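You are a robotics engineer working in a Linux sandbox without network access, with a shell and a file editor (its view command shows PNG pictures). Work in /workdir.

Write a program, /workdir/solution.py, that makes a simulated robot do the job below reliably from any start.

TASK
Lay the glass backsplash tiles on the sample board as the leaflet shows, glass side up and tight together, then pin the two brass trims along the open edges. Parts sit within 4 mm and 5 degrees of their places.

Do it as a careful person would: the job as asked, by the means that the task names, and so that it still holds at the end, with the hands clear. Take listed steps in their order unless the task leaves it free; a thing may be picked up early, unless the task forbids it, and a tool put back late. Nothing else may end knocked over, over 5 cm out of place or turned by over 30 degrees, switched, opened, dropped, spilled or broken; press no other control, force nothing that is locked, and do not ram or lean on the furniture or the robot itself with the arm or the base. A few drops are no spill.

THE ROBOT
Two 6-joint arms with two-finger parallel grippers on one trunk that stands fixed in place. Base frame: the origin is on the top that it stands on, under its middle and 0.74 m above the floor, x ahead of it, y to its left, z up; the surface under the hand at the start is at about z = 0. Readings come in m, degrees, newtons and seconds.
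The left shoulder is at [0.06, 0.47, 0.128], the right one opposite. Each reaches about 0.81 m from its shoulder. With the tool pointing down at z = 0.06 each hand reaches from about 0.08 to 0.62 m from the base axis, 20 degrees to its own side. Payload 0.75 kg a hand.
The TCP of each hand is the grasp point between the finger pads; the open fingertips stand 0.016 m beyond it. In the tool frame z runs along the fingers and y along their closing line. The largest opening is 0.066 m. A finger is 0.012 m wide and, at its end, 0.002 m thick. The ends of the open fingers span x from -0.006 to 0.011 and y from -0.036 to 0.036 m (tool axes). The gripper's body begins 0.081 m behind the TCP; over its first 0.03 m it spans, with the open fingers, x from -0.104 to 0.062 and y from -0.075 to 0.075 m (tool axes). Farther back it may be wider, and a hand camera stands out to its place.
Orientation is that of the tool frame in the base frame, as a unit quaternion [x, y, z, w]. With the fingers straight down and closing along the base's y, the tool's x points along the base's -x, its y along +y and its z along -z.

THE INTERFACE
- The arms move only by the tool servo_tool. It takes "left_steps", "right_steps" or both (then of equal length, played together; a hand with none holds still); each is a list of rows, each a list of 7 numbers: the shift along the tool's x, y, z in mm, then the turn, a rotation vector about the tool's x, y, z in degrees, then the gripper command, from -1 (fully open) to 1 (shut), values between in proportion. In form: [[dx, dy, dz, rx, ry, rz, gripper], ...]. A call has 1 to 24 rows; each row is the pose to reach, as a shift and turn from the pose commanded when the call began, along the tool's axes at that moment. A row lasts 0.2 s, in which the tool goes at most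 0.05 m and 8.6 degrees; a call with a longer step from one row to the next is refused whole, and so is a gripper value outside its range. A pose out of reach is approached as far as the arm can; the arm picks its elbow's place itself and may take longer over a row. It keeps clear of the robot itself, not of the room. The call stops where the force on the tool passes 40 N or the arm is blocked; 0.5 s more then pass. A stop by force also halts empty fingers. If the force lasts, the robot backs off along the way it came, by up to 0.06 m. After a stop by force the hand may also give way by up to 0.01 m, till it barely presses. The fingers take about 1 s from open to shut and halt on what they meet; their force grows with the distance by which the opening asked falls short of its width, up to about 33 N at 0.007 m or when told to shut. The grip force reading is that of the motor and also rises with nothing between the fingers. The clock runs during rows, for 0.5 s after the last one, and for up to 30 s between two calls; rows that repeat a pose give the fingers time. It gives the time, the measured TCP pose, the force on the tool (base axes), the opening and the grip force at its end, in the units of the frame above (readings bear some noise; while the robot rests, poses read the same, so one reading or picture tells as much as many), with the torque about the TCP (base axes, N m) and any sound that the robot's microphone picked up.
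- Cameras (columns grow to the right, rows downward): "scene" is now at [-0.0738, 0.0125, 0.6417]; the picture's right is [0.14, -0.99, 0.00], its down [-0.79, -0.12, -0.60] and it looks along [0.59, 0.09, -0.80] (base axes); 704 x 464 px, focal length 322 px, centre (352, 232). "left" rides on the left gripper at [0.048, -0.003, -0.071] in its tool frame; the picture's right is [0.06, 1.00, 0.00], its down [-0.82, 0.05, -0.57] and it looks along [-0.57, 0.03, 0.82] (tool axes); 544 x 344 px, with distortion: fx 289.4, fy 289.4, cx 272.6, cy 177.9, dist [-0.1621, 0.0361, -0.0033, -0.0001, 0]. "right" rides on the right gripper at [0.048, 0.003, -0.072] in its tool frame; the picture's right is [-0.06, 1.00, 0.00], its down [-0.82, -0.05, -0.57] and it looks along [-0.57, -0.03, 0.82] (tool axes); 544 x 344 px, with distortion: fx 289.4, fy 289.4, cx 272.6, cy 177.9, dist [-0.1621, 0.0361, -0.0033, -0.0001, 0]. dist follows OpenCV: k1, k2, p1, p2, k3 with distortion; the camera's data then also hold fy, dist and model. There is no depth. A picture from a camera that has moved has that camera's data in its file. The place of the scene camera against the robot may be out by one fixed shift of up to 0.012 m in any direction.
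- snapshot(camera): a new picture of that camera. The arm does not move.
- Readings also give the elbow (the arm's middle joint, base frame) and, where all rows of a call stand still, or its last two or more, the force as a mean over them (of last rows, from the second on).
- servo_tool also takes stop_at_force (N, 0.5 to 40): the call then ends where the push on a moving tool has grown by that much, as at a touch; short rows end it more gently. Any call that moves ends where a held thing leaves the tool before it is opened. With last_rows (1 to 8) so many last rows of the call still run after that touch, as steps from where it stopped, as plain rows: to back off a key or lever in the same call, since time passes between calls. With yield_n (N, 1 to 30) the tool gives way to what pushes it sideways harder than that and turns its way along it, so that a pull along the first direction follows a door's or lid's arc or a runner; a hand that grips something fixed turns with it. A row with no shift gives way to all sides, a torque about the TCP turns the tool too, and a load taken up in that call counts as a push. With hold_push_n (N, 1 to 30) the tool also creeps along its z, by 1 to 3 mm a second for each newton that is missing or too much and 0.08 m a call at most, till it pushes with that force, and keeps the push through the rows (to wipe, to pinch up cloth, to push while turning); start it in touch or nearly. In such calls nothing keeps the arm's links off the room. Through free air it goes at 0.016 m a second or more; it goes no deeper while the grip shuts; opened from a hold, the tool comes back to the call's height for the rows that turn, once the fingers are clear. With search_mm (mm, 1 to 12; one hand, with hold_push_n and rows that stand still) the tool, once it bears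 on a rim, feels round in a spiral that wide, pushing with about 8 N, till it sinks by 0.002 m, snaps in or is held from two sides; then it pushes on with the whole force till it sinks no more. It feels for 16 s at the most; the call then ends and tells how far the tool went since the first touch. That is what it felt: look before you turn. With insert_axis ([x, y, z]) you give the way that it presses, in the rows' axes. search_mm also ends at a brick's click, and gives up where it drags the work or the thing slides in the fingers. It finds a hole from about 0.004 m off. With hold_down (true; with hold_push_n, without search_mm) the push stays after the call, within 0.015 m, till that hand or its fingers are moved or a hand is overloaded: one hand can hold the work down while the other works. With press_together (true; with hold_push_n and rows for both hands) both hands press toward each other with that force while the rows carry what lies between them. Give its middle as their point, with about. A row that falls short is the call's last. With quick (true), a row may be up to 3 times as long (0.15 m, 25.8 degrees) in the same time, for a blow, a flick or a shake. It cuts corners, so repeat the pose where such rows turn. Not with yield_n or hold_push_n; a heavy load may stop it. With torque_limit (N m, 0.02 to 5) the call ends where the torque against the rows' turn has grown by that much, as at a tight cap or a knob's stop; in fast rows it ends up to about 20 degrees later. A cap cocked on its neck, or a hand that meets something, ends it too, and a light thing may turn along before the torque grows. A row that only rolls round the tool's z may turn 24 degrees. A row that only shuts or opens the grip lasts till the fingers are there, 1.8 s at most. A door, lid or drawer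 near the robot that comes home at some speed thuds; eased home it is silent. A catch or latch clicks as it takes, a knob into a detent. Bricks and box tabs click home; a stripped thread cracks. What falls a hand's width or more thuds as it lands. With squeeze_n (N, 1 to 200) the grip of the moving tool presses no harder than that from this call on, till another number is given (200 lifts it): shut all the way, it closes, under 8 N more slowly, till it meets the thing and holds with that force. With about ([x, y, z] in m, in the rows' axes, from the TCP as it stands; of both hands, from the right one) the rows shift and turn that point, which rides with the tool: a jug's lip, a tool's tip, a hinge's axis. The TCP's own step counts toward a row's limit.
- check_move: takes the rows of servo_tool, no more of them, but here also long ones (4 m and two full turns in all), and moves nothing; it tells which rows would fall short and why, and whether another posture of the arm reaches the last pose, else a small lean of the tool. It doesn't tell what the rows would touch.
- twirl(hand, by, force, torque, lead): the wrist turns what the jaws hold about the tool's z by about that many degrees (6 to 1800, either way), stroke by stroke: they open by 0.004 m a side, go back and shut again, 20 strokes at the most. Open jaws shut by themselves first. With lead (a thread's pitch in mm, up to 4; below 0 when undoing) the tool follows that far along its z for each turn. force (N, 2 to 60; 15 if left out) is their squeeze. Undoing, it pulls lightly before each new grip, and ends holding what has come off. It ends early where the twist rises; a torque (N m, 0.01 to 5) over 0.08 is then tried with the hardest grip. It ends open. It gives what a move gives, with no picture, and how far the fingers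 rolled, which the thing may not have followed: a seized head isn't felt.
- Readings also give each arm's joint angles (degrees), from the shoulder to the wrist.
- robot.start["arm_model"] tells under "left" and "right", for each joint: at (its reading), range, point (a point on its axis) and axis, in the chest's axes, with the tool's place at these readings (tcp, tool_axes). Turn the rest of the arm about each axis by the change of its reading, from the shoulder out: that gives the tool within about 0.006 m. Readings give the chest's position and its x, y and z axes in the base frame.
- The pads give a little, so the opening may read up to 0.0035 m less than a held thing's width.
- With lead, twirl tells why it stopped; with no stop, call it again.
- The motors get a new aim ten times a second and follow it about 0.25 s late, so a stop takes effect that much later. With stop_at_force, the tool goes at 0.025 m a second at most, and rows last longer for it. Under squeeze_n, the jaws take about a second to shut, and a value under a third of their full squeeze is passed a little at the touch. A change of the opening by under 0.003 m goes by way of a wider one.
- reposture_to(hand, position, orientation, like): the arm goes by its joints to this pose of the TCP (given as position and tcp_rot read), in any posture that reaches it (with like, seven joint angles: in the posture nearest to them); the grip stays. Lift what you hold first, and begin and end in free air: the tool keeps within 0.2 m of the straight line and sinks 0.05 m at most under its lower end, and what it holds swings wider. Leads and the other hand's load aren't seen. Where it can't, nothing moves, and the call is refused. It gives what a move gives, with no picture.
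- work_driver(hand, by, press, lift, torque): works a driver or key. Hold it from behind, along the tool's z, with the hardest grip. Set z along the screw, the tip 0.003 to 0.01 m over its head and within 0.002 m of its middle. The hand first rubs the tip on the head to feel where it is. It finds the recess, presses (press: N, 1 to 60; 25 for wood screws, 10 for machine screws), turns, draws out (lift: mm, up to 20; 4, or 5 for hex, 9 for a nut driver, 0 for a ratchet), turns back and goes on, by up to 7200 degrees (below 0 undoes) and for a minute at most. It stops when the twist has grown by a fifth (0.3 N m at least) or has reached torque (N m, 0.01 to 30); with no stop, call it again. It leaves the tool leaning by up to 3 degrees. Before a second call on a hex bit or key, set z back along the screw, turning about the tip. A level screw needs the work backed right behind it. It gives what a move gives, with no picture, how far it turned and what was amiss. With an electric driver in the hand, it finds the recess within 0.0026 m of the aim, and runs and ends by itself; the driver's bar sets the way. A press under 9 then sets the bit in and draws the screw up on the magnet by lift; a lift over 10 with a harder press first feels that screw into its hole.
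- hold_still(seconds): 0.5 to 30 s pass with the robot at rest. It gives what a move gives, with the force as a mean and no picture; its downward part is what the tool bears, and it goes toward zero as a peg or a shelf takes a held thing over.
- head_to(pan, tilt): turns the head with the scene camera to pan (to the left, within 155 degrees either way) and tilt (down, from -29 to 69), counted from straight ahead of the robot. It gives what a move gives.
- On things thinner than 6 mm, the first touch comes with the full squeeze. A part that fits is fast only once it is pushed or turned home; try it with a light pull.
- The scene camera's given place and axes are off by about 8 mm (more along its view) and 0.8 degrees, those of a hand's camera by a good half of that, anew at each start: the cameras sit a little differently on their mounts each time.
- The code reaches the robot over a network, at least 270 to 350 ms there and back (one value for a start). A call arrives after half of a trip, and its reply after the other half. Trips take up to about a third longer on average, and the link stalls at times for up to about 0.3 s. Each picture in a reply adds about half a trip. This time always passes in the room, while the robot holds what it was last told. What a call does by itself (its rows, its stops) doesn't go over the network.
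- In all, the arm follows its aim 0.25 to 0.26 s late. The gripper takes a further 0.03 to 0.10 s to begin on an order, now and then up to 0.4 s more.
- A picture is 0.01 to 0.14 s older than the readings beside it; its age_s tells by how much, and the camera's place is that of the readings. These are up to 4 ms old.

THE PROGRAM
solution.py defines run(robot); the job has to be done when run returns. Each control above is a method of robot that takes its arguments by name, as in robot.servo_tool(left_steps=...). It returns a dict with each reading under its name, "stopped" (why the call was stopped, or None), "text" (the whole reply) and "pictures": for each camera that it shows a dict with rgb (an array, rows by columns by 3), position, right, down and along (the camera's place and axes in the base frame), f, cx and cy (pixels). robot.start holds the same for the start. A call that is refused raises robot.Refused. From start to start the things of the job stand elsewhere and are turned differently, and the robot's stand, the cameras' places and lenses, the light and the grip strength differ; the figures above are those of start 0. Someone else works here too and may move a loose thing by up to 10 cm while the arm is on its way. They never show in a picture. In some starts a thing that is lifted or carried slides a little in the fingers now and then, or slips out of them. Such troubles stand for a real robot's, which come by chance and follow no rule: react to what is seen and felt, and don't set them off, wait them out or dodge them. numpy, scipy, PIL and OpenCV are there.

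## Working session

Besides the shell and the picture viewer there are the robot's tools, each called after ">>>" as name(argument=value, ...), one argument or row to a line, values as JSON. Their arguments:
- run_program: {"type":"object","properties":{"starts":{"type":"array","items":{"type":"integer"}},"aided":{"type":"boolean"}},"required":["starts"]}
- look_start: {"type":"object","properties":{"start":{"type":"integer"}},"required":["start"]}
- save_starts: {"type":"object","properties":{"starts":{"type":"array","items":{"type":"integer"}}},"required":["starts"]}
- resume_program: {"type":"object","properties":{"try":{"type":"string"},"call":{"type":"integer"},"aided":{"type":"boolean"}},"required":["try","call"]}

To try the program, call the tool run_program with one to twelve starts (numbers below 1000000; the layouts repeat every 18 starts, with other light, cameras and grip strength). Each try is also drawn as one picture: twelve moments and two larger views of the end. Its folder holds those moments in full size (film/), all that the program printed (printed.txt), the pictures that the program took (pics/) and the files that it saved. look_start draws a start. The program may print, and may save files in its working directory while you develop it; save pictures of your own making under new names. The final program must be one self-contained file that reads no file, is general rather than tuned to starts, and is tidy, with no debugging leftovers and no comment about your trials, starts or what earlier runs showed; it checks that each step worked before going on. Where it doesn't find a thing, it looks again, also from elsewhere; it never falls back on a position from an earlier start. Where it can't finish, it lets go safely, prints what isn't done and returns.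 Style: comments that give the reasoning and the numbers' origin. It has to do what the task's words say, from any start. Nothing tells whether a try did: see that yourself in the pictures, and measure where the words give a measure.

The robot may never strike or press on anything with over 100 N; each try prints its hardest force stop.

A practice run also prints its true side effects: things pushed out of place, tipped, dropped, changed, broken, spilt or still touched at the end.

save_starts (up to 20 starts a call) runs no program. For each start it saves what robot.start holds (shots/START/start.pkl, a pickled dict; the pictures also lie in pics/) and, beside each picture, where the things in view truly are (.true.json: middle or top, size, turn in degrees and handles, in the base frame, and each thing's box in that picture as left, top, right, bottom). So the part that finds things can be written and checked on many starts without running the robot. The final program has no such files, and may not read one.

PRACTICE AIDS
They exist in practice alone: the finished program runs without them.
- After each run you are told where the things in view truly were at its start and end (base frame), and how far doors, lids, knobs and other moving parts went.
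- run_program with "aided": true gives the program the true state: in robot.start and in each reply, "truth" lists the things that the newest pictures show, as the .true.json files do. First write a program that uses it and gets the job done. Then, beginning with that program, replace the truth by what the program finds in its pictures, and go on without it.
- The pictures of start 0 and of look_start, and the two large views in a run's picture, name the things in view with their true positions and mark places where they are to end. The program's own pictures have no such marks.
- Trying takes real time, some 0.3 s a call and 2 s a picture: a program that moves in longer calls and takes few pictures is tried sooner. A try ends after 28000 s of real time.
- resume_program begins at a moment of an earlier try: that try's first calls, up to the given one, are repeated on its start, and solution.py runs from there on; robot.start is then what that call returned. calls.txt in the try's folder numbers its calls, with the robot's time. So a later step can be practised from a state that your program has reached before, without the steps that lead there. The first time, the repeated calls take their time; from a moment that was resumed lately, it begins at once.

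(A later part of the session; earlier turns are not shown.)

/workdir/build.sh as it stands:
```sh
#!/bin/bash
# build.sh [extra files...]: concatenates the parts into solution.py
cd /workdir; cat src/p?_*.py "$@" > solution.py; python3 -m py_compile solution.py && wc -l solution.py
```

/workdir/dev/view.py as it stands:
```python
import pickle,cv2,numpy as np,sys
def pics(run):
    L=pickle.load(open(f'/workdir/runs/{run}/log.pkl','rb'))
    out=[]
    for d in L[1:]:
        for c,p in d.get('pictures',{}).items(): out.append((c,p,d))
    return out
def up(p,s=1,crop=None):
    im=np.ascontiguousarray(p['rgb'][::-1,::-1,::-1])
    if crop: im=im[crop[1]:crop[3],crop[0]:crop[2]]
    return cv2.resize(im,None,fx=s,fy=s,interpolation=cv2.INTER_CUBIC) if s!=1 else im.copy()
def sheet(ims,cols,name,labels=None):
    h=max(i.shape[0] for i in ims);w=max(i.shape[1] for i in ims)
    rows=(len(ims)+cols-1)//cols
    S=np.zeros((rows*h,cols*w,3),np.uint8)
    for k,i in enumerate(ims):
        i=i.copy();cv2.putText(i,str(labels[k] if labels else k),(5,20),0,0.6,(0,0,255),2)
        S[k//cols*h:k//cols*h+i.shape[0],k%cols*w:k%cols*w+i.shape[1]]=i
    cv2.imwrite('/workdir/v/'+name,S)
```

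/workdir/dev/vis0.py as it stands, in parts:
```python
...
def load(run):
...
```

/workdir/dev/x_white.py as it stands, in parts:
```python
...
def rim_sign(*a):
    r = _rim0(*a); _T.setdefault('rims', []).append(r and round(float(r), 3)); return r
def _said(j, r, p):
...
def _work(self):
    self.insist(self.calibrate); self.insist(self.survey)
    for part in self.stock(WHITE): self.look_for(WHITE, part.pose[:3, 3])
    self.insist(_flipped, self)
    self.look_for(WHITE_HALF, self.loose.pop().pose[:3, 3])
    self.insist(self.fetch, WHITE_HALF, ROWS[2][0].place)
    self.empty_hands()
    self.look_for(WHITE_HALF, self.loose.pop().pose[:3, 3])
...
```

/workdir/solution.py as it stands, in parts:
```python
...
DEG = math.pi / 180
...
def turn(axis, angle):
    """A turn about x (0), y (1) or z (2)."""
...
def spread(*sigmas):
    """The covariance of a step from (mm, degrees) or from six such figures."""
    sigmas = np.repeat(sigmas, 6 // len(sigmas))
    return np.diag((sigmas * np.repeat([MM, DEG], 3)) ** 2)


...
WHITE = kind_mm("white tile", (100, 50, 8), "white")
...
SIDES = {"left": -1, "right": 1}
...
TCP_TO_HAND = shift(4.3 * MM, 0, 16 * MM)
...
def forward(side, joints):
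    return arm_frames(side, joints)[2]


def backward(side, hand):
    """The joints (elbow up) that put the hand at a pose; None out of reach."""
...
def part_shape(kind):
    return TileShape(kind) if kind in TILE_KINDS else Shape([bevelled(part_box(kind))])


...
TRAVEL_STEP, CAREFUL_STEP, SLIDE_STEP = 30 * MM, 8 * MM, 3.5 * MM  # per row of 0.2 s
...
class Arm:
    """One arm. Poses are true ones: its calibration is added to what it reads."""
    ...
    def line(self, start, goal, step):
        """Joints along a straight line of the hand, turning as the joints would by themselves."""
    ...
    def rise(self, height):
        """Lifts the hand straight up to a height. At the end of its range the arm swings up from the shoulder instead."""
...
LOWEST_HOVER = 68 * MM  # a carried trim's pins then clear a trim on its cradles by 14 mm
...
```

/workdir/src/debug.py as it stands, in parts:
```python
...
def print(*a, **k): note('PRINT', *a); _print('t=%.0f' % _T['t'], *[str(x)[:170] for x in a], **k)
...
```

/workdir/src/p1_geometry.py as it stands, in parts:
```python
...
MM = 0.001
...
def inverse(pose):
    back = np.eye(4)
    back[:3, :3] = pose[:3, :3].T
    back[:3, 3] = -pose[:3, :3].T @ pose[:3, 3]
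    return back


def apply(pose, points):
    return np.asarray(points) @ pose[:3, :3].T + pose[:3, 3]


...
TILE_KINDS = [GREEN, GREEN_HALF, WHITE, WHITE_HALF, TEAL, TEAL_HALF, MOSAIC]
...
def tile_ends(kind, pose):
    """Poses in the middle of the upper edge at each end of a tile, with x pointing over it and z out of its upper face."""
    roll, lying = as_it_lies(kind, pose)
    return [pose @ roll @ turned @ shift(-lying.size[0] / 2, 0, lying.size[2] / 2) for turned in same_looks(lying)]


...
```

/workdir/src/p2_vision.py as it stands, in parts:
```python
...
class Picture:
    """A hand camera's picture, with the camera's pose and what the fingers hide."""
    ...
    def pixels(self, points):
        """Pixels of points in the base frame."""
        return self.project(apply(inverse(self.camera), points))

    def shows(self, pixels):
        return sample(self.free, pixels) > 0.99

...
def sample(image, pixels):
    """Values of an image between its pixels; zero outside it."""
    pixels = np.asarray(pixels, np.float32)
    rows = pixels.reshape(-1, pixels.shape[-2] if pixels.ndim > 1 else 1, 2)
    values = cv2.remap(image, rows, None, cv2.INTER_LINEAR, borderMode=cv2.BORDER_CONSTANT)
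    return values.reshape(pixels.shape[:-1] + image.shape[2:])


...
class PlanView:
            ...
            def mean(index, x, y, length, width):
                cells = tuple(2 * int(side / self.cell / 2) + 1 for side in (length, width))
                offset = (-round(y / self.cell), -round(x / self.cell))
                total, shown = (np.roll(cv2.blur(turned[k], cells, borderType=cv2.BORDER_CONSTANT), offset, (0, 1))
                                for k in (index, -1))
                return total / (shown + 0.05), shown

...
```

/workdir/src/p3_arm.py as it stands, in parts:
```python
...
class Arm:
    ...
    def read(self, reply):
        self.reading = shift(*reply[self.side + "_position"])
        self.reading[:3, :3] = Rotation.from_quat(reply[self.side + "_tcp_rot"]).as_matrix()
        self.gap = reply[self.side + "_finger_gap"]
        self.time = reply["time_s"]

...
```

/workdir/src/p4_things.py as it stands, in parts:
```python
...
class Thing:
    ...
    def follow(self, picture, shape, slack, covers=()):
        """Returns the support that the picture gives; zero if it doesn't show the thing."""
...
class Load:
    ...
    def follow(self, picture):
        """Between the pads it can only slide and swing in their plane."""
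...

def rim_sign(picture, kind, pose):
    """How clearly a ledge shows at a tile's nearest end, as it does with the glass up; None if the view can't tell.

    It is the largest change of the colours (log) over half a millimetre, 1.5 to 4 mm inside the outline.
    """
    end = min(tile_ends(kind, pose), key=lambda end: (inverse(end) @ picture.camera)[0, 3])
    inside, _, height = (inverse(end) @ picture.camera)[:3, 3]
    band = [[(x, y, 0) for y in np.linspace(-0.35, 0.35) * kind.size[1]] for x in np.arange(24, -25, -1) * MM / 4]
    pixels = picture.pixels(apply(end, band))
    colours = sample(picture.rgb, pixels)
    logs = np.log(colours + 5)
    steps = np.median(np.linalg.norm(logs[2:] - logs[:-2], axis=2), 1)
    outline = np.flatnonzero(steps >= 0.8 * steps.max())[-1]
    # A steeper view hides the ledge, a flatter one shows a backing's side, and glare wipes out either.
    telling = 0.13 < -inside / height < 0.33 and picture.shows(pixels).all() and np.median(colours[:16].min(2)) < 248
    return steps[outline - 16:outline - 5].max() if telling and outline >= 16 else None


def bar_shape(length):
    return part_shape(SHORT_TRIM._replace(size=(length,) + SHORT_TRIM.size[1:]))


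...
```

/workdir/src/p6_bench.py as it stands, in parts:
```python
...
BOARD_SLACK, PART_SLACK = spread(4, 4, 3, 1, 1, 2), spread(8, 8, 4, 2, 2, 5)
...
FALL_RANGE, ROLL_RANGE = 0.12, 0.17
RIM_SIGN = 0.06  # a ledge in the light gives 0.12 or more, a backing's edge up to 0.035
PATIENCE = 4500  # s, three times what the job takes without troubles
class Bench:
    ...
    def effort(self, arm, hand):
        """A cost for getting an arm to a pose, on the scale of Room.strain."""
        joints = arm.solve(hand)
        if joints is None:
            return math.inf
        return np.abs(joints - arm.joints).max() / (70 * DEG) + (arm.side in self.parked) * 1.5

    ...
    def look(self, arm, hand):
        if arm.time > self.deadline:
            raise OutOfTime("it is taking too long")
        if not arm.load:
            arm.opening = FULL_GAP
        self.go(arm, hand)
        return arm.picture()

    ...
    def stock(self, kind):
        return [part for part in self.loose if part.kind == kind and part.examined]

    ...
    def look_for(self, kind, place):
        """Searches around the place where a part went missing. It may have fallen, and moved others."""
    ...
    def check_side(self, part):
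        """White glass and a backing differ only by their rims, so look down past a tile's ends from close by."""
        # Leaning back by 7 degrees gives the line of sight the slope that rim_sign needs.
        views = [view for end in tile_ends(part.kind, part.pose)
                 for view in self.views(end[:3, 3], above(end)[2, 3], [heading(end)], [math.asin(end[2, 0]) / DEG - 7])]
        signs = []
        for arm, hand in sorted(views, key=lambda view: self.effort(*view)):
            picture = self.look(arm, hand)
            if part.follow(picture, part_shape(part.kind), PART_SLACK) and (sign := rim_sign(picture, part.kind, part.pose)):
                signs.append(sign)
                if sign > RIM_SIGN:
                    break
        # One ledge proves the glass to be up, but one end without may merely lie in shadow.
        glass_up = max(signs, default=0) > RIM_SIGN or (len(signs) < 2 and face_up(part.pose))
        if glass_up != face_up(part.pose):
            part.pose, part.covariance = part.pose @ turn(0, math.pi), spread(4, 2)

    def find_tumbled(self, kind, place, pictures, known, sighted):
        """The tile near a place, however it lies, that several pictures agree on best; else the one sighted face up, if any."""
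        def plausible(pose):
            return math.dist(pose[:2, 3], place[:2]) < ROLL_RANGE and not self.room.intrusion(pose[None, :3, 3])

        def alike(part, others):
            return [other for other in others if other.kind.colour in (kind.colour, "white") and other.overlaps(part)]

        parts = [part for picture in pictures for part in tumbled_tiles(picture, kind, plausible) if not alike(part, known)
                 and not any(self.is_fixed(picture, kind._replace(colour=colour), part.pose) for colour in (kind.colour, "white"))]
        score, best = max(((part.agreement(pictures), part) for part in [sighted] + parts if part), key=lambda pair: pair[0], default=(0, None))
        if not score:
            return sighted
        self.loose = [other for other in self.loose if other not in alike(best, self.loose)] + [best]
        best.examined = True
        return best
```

```bash
cd /workdir; export OMP_NUM_THREADS=1; cat > /tmp/f.py <<'E'
exec(open('/workdir/dev/t.py').read())
K={k.name:k for k in TILE_KINDS};out=[]
for r in sorted(glob.glob('/workdir/runs/037*')):
    L=pickle.load(open(r+'/log.pkl','rb'));F={}
    for f in L['fits']: F.setdefault(f['pic'],[]).append(f)
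    for i,p in enumerate(L['pics']):
        if 'check_side' not in p['where']: continue
        f=max(F[i][:2],key=lambda f:f['fit'][2]-0.05*(f is F[i][1])); pose=f['fit'][0]
        t=[t for t in p['truth'] if 'white' in t['name'] and math.dist(t['centre'][:2],pose[:2,3])<0.02][0]
        out.append(dict(run=r[14:],i=i,p=p,pose=pose,name=t['name'],tilt=t.get('tilt',0),z=t['centre'][2],sup=f['fit'][2],where=p['where']))
pickle.dump(out,open('/tmp/white2.pkl','wb'))
def pic(o):
    p=o['p'];d=dict(p['data']);d['rgb']=cv2.imdecode(d['rgb'],1);return Picture(d,p['mount'],p['hand'],p['gap'],p.get('cast'))
ims=[];labs=[]
for o in sorted(out,key=lambda o:-o['tilt']):
    P=pic(o);k=K[o['name']];end=min(tile_ends(k,o['pose']),key=lambda e:(inverse(e)@P.camera)[0,3])
    c=P.pixels(apply(end,[(0,-.028,0),(0,.028,0)]));m=c.mean(0);s=np.linalg.norm(c[0]-c[1])
    M=np.array([[-s/300,0,m[0]+s/2],[0,-s/300,m[1]+s/4]]);im=cv2.warpAffine(np.ascontiguousarray(P.data['rgb'][...,::-1]),M,(300,130),flags=cv2.WARP_INVERSE_MAP|cv2.INTER_CUBIC)
    e=(inverse(end)@P.camera)[:3,3]
    ims.append(im);labs.append('%s %d t%d %.2f s%.2f z%.0f'%(o['run'][9:],o['i'],o['tilt'],rim_sign(P,k,o['pose']) or -1,-e[0]/e[2],(o['pose'][2,3]-o['z'])*1e3))
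sheet(ims,5,'a.png',labs)
E
timeout 200 python3 /tmp/f.py
```

```text
(no output)
```

View /workdir/v/a.png

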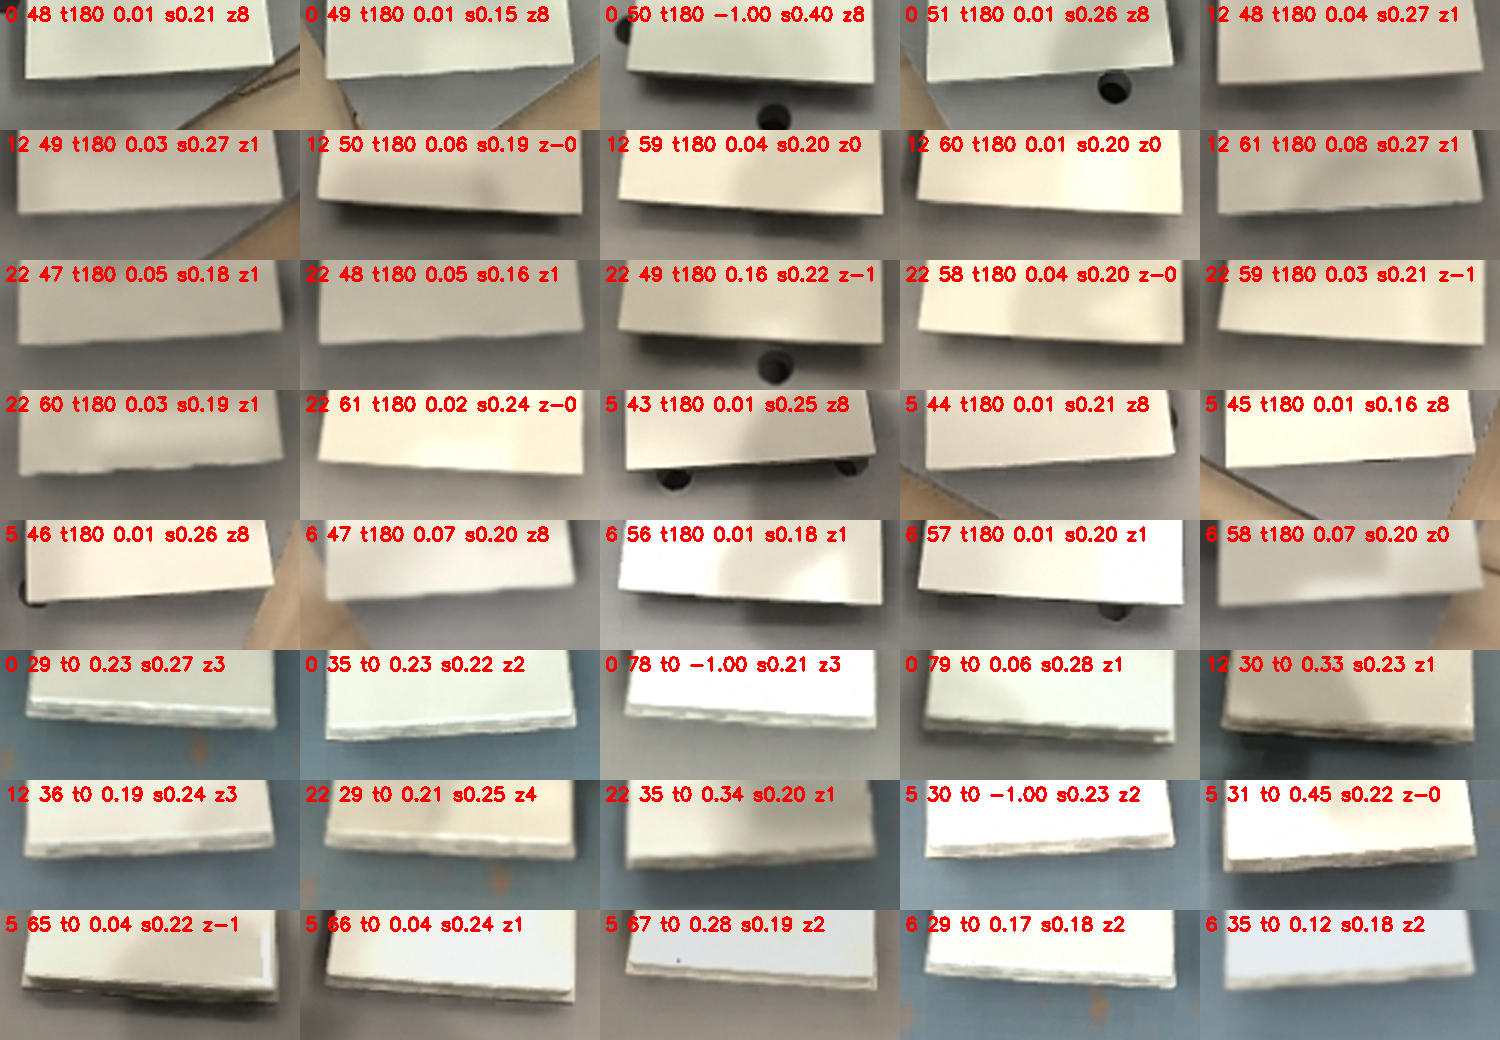

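```bash
cd /workdir; export OMP_NUM_THREADS=1; cat > /tmp/g.py <<'E'
exec(open('/workdir/dev/t.py').read())
from scipy.signal import find_peaks
O=pickle.load(open('/tmp/white2.pkl','rb'))+pickle.load(open('/tmp/white.pkl','rb'))
K={k.name:k for k in TILE_KINDS}
def pic(o):
    p=o['p'];d=dict(p['data']);d['rgb']=cv2.imdecode(d['rgb'],1);return Picture(d,p['mount'],p['hand'],p['gap'],p.get('cast'))
D=[]
for o in O:
    if 'check' not in o['where'] and 'half' not in o['name']: continue
    kind=K[o['name']];P=pic(o)
    end = min(tile_ends(kind, o['pose']), key=lambda end: (inverse(end) @ P.camera)[0, 3]);e=(inverse(end)@P.camera)[:3,3]
    band = [[(x, y, 0) for y in np.linspace(-0.4, 0.4,60) * kind.size[1]] for x in np.arange(24, -25, -1) * MM / 4]
    px=P.pixels(apply(end,band))
    if .13<-e[0]/e[2]<.33 and P.shows(px).all(): D.append((o['tilt']>100,'check' in o['where'],sample(P.rgb,px)))
pickle.dump(D,open('/tmp/D.pkl','wb'))
def prom(g):
    p=np.sort(find_peaks(np.r_[0,np.maximum(g,0),0],prominence=0)[1]['prominences']);return p[-2] if len(p)>1 else 0
def F(c):
    v=np.log(c.mean(2)+5);g=v[:-2]-v[2:]
    f=dict(prom=prom(np.median(g,1)),promcol=np.median([prom(x) for x in g.T]),prommean=np.mean([prom(x) for x in g.T]))
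    gp=np.maximum(g,0);f['tv']=np.median(np.abs(np.diff(gp,axis=0)).sum(0)/2-gp.max(0))
    f['width']=np.median(gp.sum(0)/gp.max(0))/4
    gm=np.median(gp,1);f['w2']=np.ptp(np.flatnonzero(gm>.25*gm.max()))/4
    return f
R=[(d,c,F(x)) for d,c,x in D]
for k in R[0][2]:
    print(k,'down top',np.round(np.sort([f[k] for d,c,f in R if d])[-6:],3).tolist(),'\n   up low check',np.round(np.sort([f[k] for d,c,f in R if not d and c])[:7],3).tolist(),'other',np.round(np.sort([f[k] for d,c,f in R if not d and not c])[:7],3).tolist())
print(sum(d for d,c,f in R),len(R))
E
timeout 200 python3 /tmp/g.py; grep -A3 -B3 "doesn't see" runs/037_start0/notes.txt | cut -c1-170 | head -30
```

```text
prom down top [0.001, 0.001, 0.001, 0.002, 0.007, 0.015] 
   up low check [0.022, 0.084, 0.089, 0.095, 0.114, 0.114, 0.118] other [0.013, 0.046, 0.058, 0.06, 0.063, 0.063, 0.064]
promcol down top [0.004, 0.008, 0.01, 0.012, 0.012, 0.015] 
   up low check [0.033, 0.097, 0.108, 0.112, 0.113, 0.115, 0.127] other [0.037, 0.056, 0.063, 0.064, 0.07, 0.07, 0.07]
prommean down top [0.034, 0.054, 0.054, 0.064, 0.107, 0.146] 
   up low check [0.032, 0.093, 0.105, 0.112, 0.114, 0.12, 0.122] other [0.039, 0.056, 0.066, 0.067, 0.07, 0.073, 0.073]
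tv down top [0.006000000052154064, 0.007000000216066837, 0.008999999612569809, 0.012000000104308128, 0.012000000104308128, 0.017000000923871994] 
   up low check [0.03400000184774399, 0.10300000011920929, 0.10899999737739563, 0.11299999803304672, 0.11400000005960464, 0.11599999666213989, 0.13099999725818634] other [0.04100000113248825, 0.0560000017285347, 0.06599999964237213, 0.0689999982714653, 0.07199999690055847, 0.07400000095367432, 0.07599999755620956]
width down top [1.3240000009536743, 1.3380000591278076, 1.3580000400543213, 1.371000051498413, 1.406999945640564, 1.4490000009536743] 
   up low check [1.3960000276565552, 1.3960000276565552, 1.3969999551773071, 1.6130000352859497, 1.6410000324249268, 1.684000015258789, 1.781000018119812] other [1.1239999532699585, 1.1319999694824219, 1.1640000343322754, 1.1729999780654907, 1.1799999475479126, 1.1959999799728394, 1.2100000381469727]
w2 down top [1.5, 1.5, 1.5, 1.5, 1.5, 1.75] 
   up low check [3.0, 3.0, 3.0, 3.25, 3.25, 3.25, 3.25] other [2.25, 2.25, 2.25, 2.5, 2.5, 2.5, 2.5]
33 100
132 t=399 p51 look_for white half tile [295. -24.  26.] -> [300. -25.  32.] tilt 177  TRUE [302. -24.  24.] tilt 180
132 t=399 p51 handover 2.6 right [16. -0.] [411.4  88.6 205. ] [ 42.4  40.7  71.2 101.3  60.3 -64.5] [-24.9  17.6 101.6 -93.8  65.4  67.5]
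140 t=441 p53 pick True right white half tile [297. -25.  25.] lean 164 gap 48.7
145 t=455 p55 PRINT Trouble: the left hand doesn't see the white half tile held out to it
149 t=471 p55 handover 2.6 right [-16. -16.] [393.3 -91.2 209.3] [ 26.4  13.8 105.7  85.8  64.9 -87.6] [-43.5  35.5  66.6 -82.7  53.9  67.8]
159 t=522 p57 pick True right white half tile [295. -26.  25.] lean -164 gap 48.6
165 t=538 p59 PRINT Trouble: the left hand doesn't see the white half tile held out to it
170 t=557 p59 handover 2.6 right [-16. -16.] [393.3 -91.2 209.3] [ 26.4  13.8 105.7  85.8  64.9 -87.6] [-43.5  35.5  66.6 -82.7  53.9  67.8]
179 t=601 p61 pick True right white half tile [296. -24.  25.] lean -164 gap 48.4
185 t=618 p63 PRINT Trouble: the left hand doesn't see the white half tile held out to it
190 t=637 p63 handover 2.6 right [ 0. -0.] [ 380.2 -111.   218.6] [ 26.2   8.1 121.9 108.8  66.8 -44.2] [ -46.4   38.1   74.2 -111.2   51.5   31.1]
197 t=680 p65 pick True right white half tile [297. -25.  25.] lean 180 gap 48.5
212 t=720 p69 lower [ 0.4 -3.1  1.1 -0.4  0.  -0.4]
```

```bash
cd /workdir; export OMP_NUM_THREADS=1; python3 - <<'E'
p='src/p4_things.py'; s=open(p).read()
a=s.index('def rim_sign('); b=s.index('def bar_shape(')
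s=s[:a]+'''def rim_width(picture, kind, pose):
    """Over what width the brightness falls off at a white tile's nearest end; None if the view can't tell."""
    end = min(tile_ends(kind, pose), key=lambda end: (inverse(end) @ picture.camera)[0, 3])
    inside, _, height = (inverse(end) @ picture.camera)[:3, 3]
    across = np.linspace(6, -6, 49) * MM
    pixels = picture.pixels(apply(end, [[(x, y, 0) for y in np.linspace(-0.4, 0.4) * kind.size[1]] for x in across]))
    # A steeper view hides the ledge around the glass, and a flatter one shows a backing's side too.
    if not 0.13 < -inside / height < 0.33 or not picture.shows(pixels).all():
        return None
    light = sample(picture.light, pixels)
    falls = np.median(light[:-2] - light[2:], 1)
    return np.ptp(across[1:-1][falls >= falls.max() / 4]) if falls.max() > 0.05 else None


'''+s[b:]
open(p,'w').write(s)
p='src/p6_bench.py'; s=open(p).read()
a=s.index('        signs = []'); b=s.index('    def find_tumbled')
s=s[:a]+'''        lead = 0  # of the views that show the glass up
        for arm, hand in sorted(views, key=lambda view: self.effort(*view)):
            picture = self.look(arm, hand)
            if part.follow(picture, part_shape(part.kind), PART_SLACK) and (width := rim_width(picture, part.kind, part.pose)):
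                lead += 1 if width > STEPPED_RIM else -1
            if abs(lead) == 2:
                break
        if lead * part.pose[2, 2] < 0:
            part.pose, part.covariance = part.pose @ turn(0, math.pi), spread(4, 2)

'''+s[b:]
s=s.replace("RIM_SIGN = 0.06  # a ledge in the light gives 0.12 or more, a backing's edge up to 0.035","STEPPED_RIM = 2.2 * MM  # a backing's plain edge blurs over 1.8 mm at most; glass and ledge together take 3 mm")
s=s.replace("rim_sign needs","rim_width needs")
open(p,'w').write(s)
p='dev/x_white.py'; s=open(p).read()
s=s.replace('rim_sign','rim_width').replace('round(float(r), 3)','round(float(r) * 1e3, 2)').replace("    for part in self.stock(WHITE): self.look_for(WHITE, part.pose[:3, 3])\n","")
open(p,'w').write(s)
E
cat > /tmp/d.py <<'E'
exec(open('/workdir/dev/t.py').read())
O=pickle.load(open('/tmp/white2.pkl','rb'))+pickle.load(open('/tmp/white.pkl','rb'))
K={k.name:k for k in TILE_KINDS}
def pic(o):
    p=o['p'];d=dict(p['data']);d['rgb']=cv2.imdecode(d['rgb'],1);return Picture(d,p['mount'],p['hand'],p['gap'],p.get('cast'))
R={}
for o in O:
    k=K[o['name']];f=rim_width(pic(o),k,o['pose']) or math.inf
    R.setdefault(('check' in o['where'],o['tilt']>100),[]).append(round(float(f)*1e3,2))
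for k in sorted(R): print('check %s down %s'%k,sorted(Counter(R[k]).items()))
# the stuck arm
class Rb: start={s+k:v for s in SIDES for k,v in (('_position',[0.2994,-0.1553,0.0623]),('_tcp_rot',[0.667,0.709,-0.154,0.168]),('_finger_gap',.066))}|{'time_s':0}
a=Arm(Rb,'left');a.offsets=np.array([0.17,-0.07,-0.06,-0.63,0.89,1.55])*DEG
a.play=lambda rows,**k:[print((p@TCP_TO_HAND)[:3,3]*1e3,backward('left',p@TCP_TO_HAND)/DEG) for p,_ in rows] and None
print(a.hand[:3,3]*1e3);a.rise(LOWEST_HOVER)
for q in a.line(np.array([0.74,-22.15,124.61,-0.83,76.51,-0.22])*DEG,forward('left',np.array([-66.5,55.44,32.54,-10.01,65.29,22.15])*DEG),TRAVEL_STEP)[-9:]: print(q/DEG)
E
timeout 200 python3 /tmp/d.py; ./build.sh; python3 dev/lint.py; cp solution.py old/solution_038.py; ./build.sh src/debug.py dev/x_white.py
```

```text
check False down False [(1.0, 1), (2.25, 2), (2.5, 10), (2.75, 10), (3.0, 7), (3.25, 11), (3.5, 8), (3.75, 1), (4.0, 2), (4.25, 1), (inf, 237)]
check False down True [(0.75, 3), (1.0, 3), (1.25, 3), (inf, 6)]
check True down False [(2.75, 1), (3.0, 2), (3.25, 5), (3.5, 2), (3.75, 4), (4.0, 1)]
check True down True [(1.0, 2), (1.25, 13), (1.5, 7), (1.75, 2), (inf, 1)]
[ 298.39 -156.22   46.31]
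[ 300.4  -160.15   67.08] [-66.55  55.48  32.45  -9.23  65.51  21.95]
[ 300.86 -161.23   76.41] [-66.55  54.86  32.12  -9.23  65.65  21.91]
[ 301.3  -162.25   85.73] [-66.55  54.28  31.72  -9.21  65.82  21.87]
[ 301.3  -162.25   85.73] [-66.55  54.28  31.72  -9.21  65.82  21.87]
[ 301.3  -162.25   85.73] [-66.55  54.28  31.72  -9.21  65.82  21.87]
[ 300.61 -160.65   67.85] [-66.55  55.63  32.05  -9.22  65.68  21.9 ]
[-63.78  29.14  76.13  -5.12  51.66   9.22]
[-64.61  34.11  68.68  -6.38  53.14  12.76]
[-64.97  36.89  64.3   -7.02  54.28  14.51]
[-65.33  39.66  59.91  -7.67  55.42  16.25]
[-65.65  42.95  54.42  -8.3   57.18  17.88]
[-65.96  46.25  48.93  -8.93  58.95  19.52]
[-66.14  49.31  43.47  -9.29  61.06  20.4 ]
[-66.32  52.38  38.    -9.65  63.18  21.27]
[-66.5   55.44  32.54 -10.01  65.29  22.15]
2503 solution.py
2686 solution.py
```

>>> run_program(
  starts=[6,22,12,3],
  aided=true,
)

```text
start 6: the program ran to its end; ended at 817 s after 320 calls; force stops 0; side effects: tiles row3 is still touched; picture: runs/038_start6/film.png
truly, at the start (base frame, m): sample board middle [0.379, 0.07, 0.017], turned -6.0 degrees; green tile middle [0.495, 0.464, 0.026], turned -100.0 degrees; green tile middle [0.416, 0.479, 0.026], turned -100.0 degrees; green half tile middle [0.395, 0.361, 0.026], turned -100.0 degrees; blue mosaic strip middle [0.326, -0.239, 0.026], turned -89.0 degrees; blue mosaic strip middle [0.381, -0.238, 0.026], turned -89.0 degrees; white half tile middle [0.316, 0.375, 0.026], turned -100.0 degrees; white tile middle [0.445, -0.234, 0.026], turned -89.0 degrees; white tile middle [0.338, 0.493, 0.026], turned -100.0 degrees; green tile middle [0.26, -0.237, 0.026], turned -89.0 degrees; teal tile middle [0.259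, 0.507, 0.026], turned -100.0 degrees; teal half tile middle [0.474, 0.346, 0.026], turned -100.0 degrees; short brass trim middle [0.347, -0.34, 0.028], turned 1.0 degrees; long brass trim middle [0.385, -0.459, 0.019], turned 145.0 degrees; trim board middle [0.346, -0.29, 0.015], turned -89.0 degrees; tile board middle [0.379, 0.44, 0.011], turned -100.0 degrees
truly, at the end (base frame, m): sample board middle [0.379, 0.07, 0.017], turned -6.0 degrees; green tile middle [0.495, 0.464, 0.026], turned -100.0 degrees; green tile middle [0.416, 0.479, 0.026], turned -100.0 degrees; green half tile middle [0.395, 0.361, 0.026], turned -100.0 degrees; white half tile middle [0.418, 0.101, 0.217], turned 57.0 degrees; white tile middle [0.445, -0.234, 0.026], turned -89.0 degrees; white tile middle [0.338, 0.493, 0.026], turned -100.0 degrees; teal half tile middle [0.474, 0.346, 0.026], turned -100.0 degrees; short brass trim middle [0.347, -0.34, 0.028], turned 1.0 degrees; long brass trim middle [0.385, -0.459, 0.019], turned 145.0 degrees; leaflet middle [0.673, 0.074, 0.133], turned -89.0 degrees; tile board middle [0.379, 0.44, 0.011], turned -100.0 degrees; trim board middle [0.346, -0.29, 0.015], turned -89.0 degrees
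t=248 white half tile [1.75, 1.75] up -1 true tilt 180
t=275 Trouble: the left hand doesn't see the white half tile held out to it
t=316 Trouble: the left hand doesn't see the white half tile held out to it
t=358 Trouble: the left hand doesn't see the white half tile held out to it
t=402 Trouble: the left hand doesn't see the white half tile held out to it
t=444 Trouble: the left hand doesn't see the white half tile held out to it
t=485 Trouble: the left hand doesn't see the white half tile held out to it
t=526 Trouble: the left hand doesn't see the white half tile held out to it
t=568 Trouble: the left hand doesn't see the white half tile held out to it
t=610 Trouble: the left hand doesn't see the white half tile held out to it
t=651 Trouble: the left hand doesn't see the white half tile held out to it
t=693 Trouble: the left hand doesn't see the white half tile held out to it
t=734 Trouble: the left hand doesn't see the white half tile held out to it
t=775 Trouble: the left hand doesn't see the white half tile held out to it
t=817 Trouble: the left hand doesn't see the white half tile held out to it
t=817 Stopped, because the left hand doesn't see the white half tile held out to it. Not in place: green tile, green tile, green half tile, blue mosaic strip, blue mosaic strip, white half tile, white tile, white tile, green tile, teal tile, teal half tile, short brass
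calls 320 pics 95 sim s 816.6 cpu 59

start 22: the program ran to its end; ended at 408 s after 182 calls; force stops 0; side effects: none; picture: runs/038_start22/film.png
truly, at the start (base frame, m): sample board middle [0.302, 0.061, 0.017], turned -98.0 degrees; green tile middle [0.464, 0.527, 0.026], turned -81.0 degrees; green tile middle [0.385, 0.514, 0.026], turned -81.0 degrees; green half tile middle [0.404, 0.396, 0.026], turned -81.0 degrees; white half tile middle [0.325, 0.384, 0.026], turned -81.0 degrees; white tile middle [0.34, -0.198, 0.026], turned -91.0 degrees; white tile middle [0.306, 0.502, 0.026], turned -81.0 degrees; green tile middle [0.155, -0.194, 0.026], turned -91.0 degrees; teal half tile middle [0.483, 0.408, 0.026], turned -81.0 degrees; long brass trim middle [0.237, -0.351, 0.028], turned -1.0 degrees; trim board middle [0.239, -0.251, 0.015], turned -91.0 degrees; leaflet middle [0.574, 0.092, 0.133], turned -90.0 degrees; tile board middle [0.363, 0.465, 0.011], turned -81.0 degrees
truly, at the end (base frame, m): sample board middle [0.302, 0.061, 0.017], turned -98.0 degrees; green tile middle [0.464, 0.527, 0.026], turned -81.0 degrees; green tile middle [0.385, 0.514, 0.026], turned -81.0 degrees; blue mosaic strip middle [0.22, -0.198, 0.026], turned -91.0 degrees; blue mosaic strip middle [0.275, -0.199, 0.026], turned -91.0 degrees; white half tile middle [0.227, 0.07, 0.024], turned -69.0 degrees; white tile middle [0.34, -0.198, 0.026], turned -91.0 degrees; white tile middle [0.306, 0.502, 0.026], turned -81.0 degrees; green tile middle [0.155, -0.194, 0.026], turned -91.0 degrees; short brass trim middle [0.238, -0.435, 0.012], turned -19.0 degrees; long brass trim middle [0.237, -0.351, 0.028], turned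 -1.0 degrees; trim board middle [0.239, -0.251, 0.015], turned -91.0 degrees; round vase middle [0.55, -0.56, 0.095], turned 110.0 degrees; leaflet middle [0.574, 0.092, 0.133], turned -90.0 degrees; candelabra stand middle [0.175, 0.06, -0.177], turned -90.0 degrees; scroll arm middle [0.175, 0.338, -0.231], turned -90.0 degrees
t=254 white half tile [1.75, 1.5] up -1 true tilt 180
t=407 white half tile [3.25, 3.25] up 1 true tilt 0
calls 182 pics 54 sim s 406.9 cpu 76

start 12: the program ran to its end; ended at 386 s after 148 calls; force stops 0; side effects: none; picture: runs/038_start12/film.png
truly, at the start (base frame, m): sample board middle [0.302, 0.107, 0.017], turned -4.0 degrees; green tile middle [0.459, 0.454, 0.026], turned -85.0 degrees; green tile middle [0.379, 0.447, 0.026], turned -85.0 degrees; green half tile middle [0.389, 0.328, 0.026], turned -85.0 degrees; blue mosaic strip middle [0.318, -0.209, 0.026], turned -93.0 degrees; blue mosaic strip middle [0.373, -0.212, 0.026], turned -93.0 degrees; white half tile middle [0.309, 0.321, 0.026], turned -85.0 degrees; white tile middle [0.438, -0.212, 0.026], turned -93.0 degrees; white tile middle [0.299, 0.44, 0.026], turned -85.0 degrees; teal half tile middle [0.469, 0.334, 0.026], turned -85.0 degrees; short brass trim middle [0.332, -0.312, 0.028], turned -3.0 degrees; long brass trim middle [0.375, -0.435, 0.019], turned -144.0 degrees; tile board middle [0.353, 0.4, 0.011], turned -85.0 degrees; trim board middle [0.335, -0.262, 0.015], turned -93.0 degrees; leaflet middle [0.668, 0.071, 0.133], turned -91.0 degrees
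truly, at the end (base frame, m): sample board middle [0.302, 0.107, 0.017], turned -4.0 degrees; blue mosaic strip middle [0.318, -0.209, 0.026], turned -93.0 degrees; blue mosaic strip middle [0.373, -0.212, 0.026], turned -93.0 degrees; white half tile middle [0.259, 0.064, 0.024], turned 26.0 degrees; white tile middle [0.438, -0.212, 0.026], turned -93.0 degrees; green tile middle [0.253, -0.202, 0.026], turned -93.0 degrees; short brass trim middle [0.332, -0.312, 0.028], turned -3.0 degrees; long brass trim middle [0.375, -0.435, 0.019], turned -144.0 degrees; trim board middle [0.335, -0.262, 0.015], turned -93.0 degrees; candelabra stand middle [0.275, 0.06, -0.177], turned -90.0 degrees; tile board middle [0.353, 0.4, 0.011], turned -85.0 degrees; round vase middle [0.65, -0.56, 0.095], turned 110.0 degrees; leaflet middle [0.668, 0.071, 0.133], turned -91.0 degrees; scroll arm middle [0.275, 0.338, -0.231], turned -90.0 degrees; scroll arm middle [0.175, 0.338, -0.231], turned -90.0 degrees; scroll arm middle [0.375, 0.338, -0.231], turned -90.0 degrees
t=238 white half tile [1.5, 1.5] up -1 true tilt 180
t=386 white half tile [3.25, 3.25] up 1 true tilt 0
calls 148 pics 54 sim s 385.8 cpu 73

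start 3: the program ran to its end; ended at 448 s after 191 calls; force stops 0; side effects: none; picture: runs/038_start3/film.png
truly, at the start (base frame, m): sample board middle [0.315, 0.076, 0.017], turned -166.0 degrees; green tile middle [0.459, 0.433, 0.026], turned -93.0 degrees; green tile middle [0.379, 0.437, 0.026], turned -93.0 degrees; green half tile middle [0.373, 0.318, 0.026], turned -93.0 degrees; blue mosaic strip middle [0.37, -0.204, 0.026], turned -96.0 degrees; blue mosaic strip middle [0.424, -0.21, 0.026], turned -96.0 degrees; white half tile middle [0.293, 0.322, 0.026], turned -93.0 degrees; white tile middle [0.489, -0.214, 0.026], turned -96.0 degrees; white tile middle [0.299, 0.441, 0.026], turned -93.0 degrees; green tile middle [0.305, -0.194, 0.026], turned -96.0 degrees; teal tile middle [0.219, 0.445, 0.026], turned -93.0 degrees; teal half tile middle [0.453, 0.314, 0.026], turned -93.0 degrees; short brass trim middle [0.271, -0.303, 0.021], turned 162.0 degrees; long brass trim middle [0.333, -0.417, 0.012], turned -2.0 degrees; trim board middle [0.384, -0.258, 0.015], turned -96.0 degrees; tile board middle [0.347, 0.394, 0.011], turned -93.0 degrees
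truly, at the end (base frame, m): sample board middle [0.315, 0.076, 0.017], turned -166.0 degrees; blue mosaic strip middle [0.37, -0.204, 0.026], turned -96.0 degrees; blue mosaic strip middle [0.424, -0.21, 0.026], turned -96.0 degrees; white half tile middle [0.354, 0.161, 0.024], turned -137.0 degrees; white tile middle [0.489, -0.214, 0.026], turned -96.0 degrees; green tile middle [0.305, -0.194, 0.026], turned -96.0 degrees; short brass trim middle [0.271, -0.303, 0.021], turned 162.0 degrees; long brass trim middle [0.333, -0.417, 0.012], turned -2.0 degrees; tile board middle [0.347, 0.394, 0.011], turned -93.0 degrees; trim board middle [0.384, -0.258, 0.015], turned -96.0 degrees; leaflet middle [0.66, 0.144, 0.133], turned -84.0 degrees; round vase middle [0.65, -0.56, 0.095], turned 110.0 degrees
t=255 white half tile [1.25, 1.25] up -1 true tilt 180
t=447 white half tile [None, 2.75, 2.0] up 1 true tilt 0
calls 191 pics 55 sim s 446.8 cpu 92
```

```bash
cd /workdir; export OMP_NUM_THREADS=1; grep -B2 "doesn't see" runs/038_start6/notes.txt | cut -c1-170 | head -12; A=$(grep "doesn't see" runs/038_start6/notes.txt | head -2 | awk '{print substr($3,2)}' | paste -sd,); B=$(grep "doesn't see" runs/037_start5/notes.txt | head -1 | awk '{print substr($3,2)}'); timeout 100 python3 dev/show.py 038_start6 $A,037_start0/55,59,69,037_start5/$B 2 1.4
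```

```text
98 t=248 p37 handover 2.6 right [0. 0.] [418.4 101.7 219.8] [ 44.1  42.5  72.1 116.6  61.7 -42.8] [-24.1  13.  107.1 -97.8  58.6  38. ]
105 t=261 p39 pick True right white half tile [294. -12.  24.] lean 180 gap 48.7
110 t=275 p41 PRINT Trouble: the left hand doesn't see the white half tile held out to it
114 t=291 p41 handover 2.6 right [0. 0.] [418.4 101.7 219.8] [ 44.1  42.5  72.1 116.6  61.7 -42.8] [-24.1  13.  107.1 -97.8  58.6  38. ]
121 t=302 p43 pick True right white half tile [296. -12.  25.] lean 180 gap 48.7
126 t=316 p45 PRINT Trouble: the left hand doesn't see the white half tile held out to it
130 t=332 p45 handover 2.6 right [0. 0.] [418.4 101.7 219.8] [ 44.1  42.5  72.1 116.6  61.7 -42.8] [-24.1  13.  107.1 -97.8  58.6  38. ]
137 t=344 p47 pick True right white half tile [295. -13.  25.] lean 180 gap 48.5
142 t=358 p49 PRINT Trouble: the left hand doesn't see the white half tile held out to it
146 t=374 p49 handover 2.6 right [0. 0.] [418.4 101.7 219.8] [ 44.1  42.5  72.1 116.6  61.7 -42.8] [-24.1  13.  107.1 -97.8  58.6  38. ]
153 t=386 p51 pick True right white half tile [294. -13.  25.] lean 180 gap 48.3
160 t=402 p54 PRINT Trouble: the left hand doesn't see the white half tile held out to it
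```

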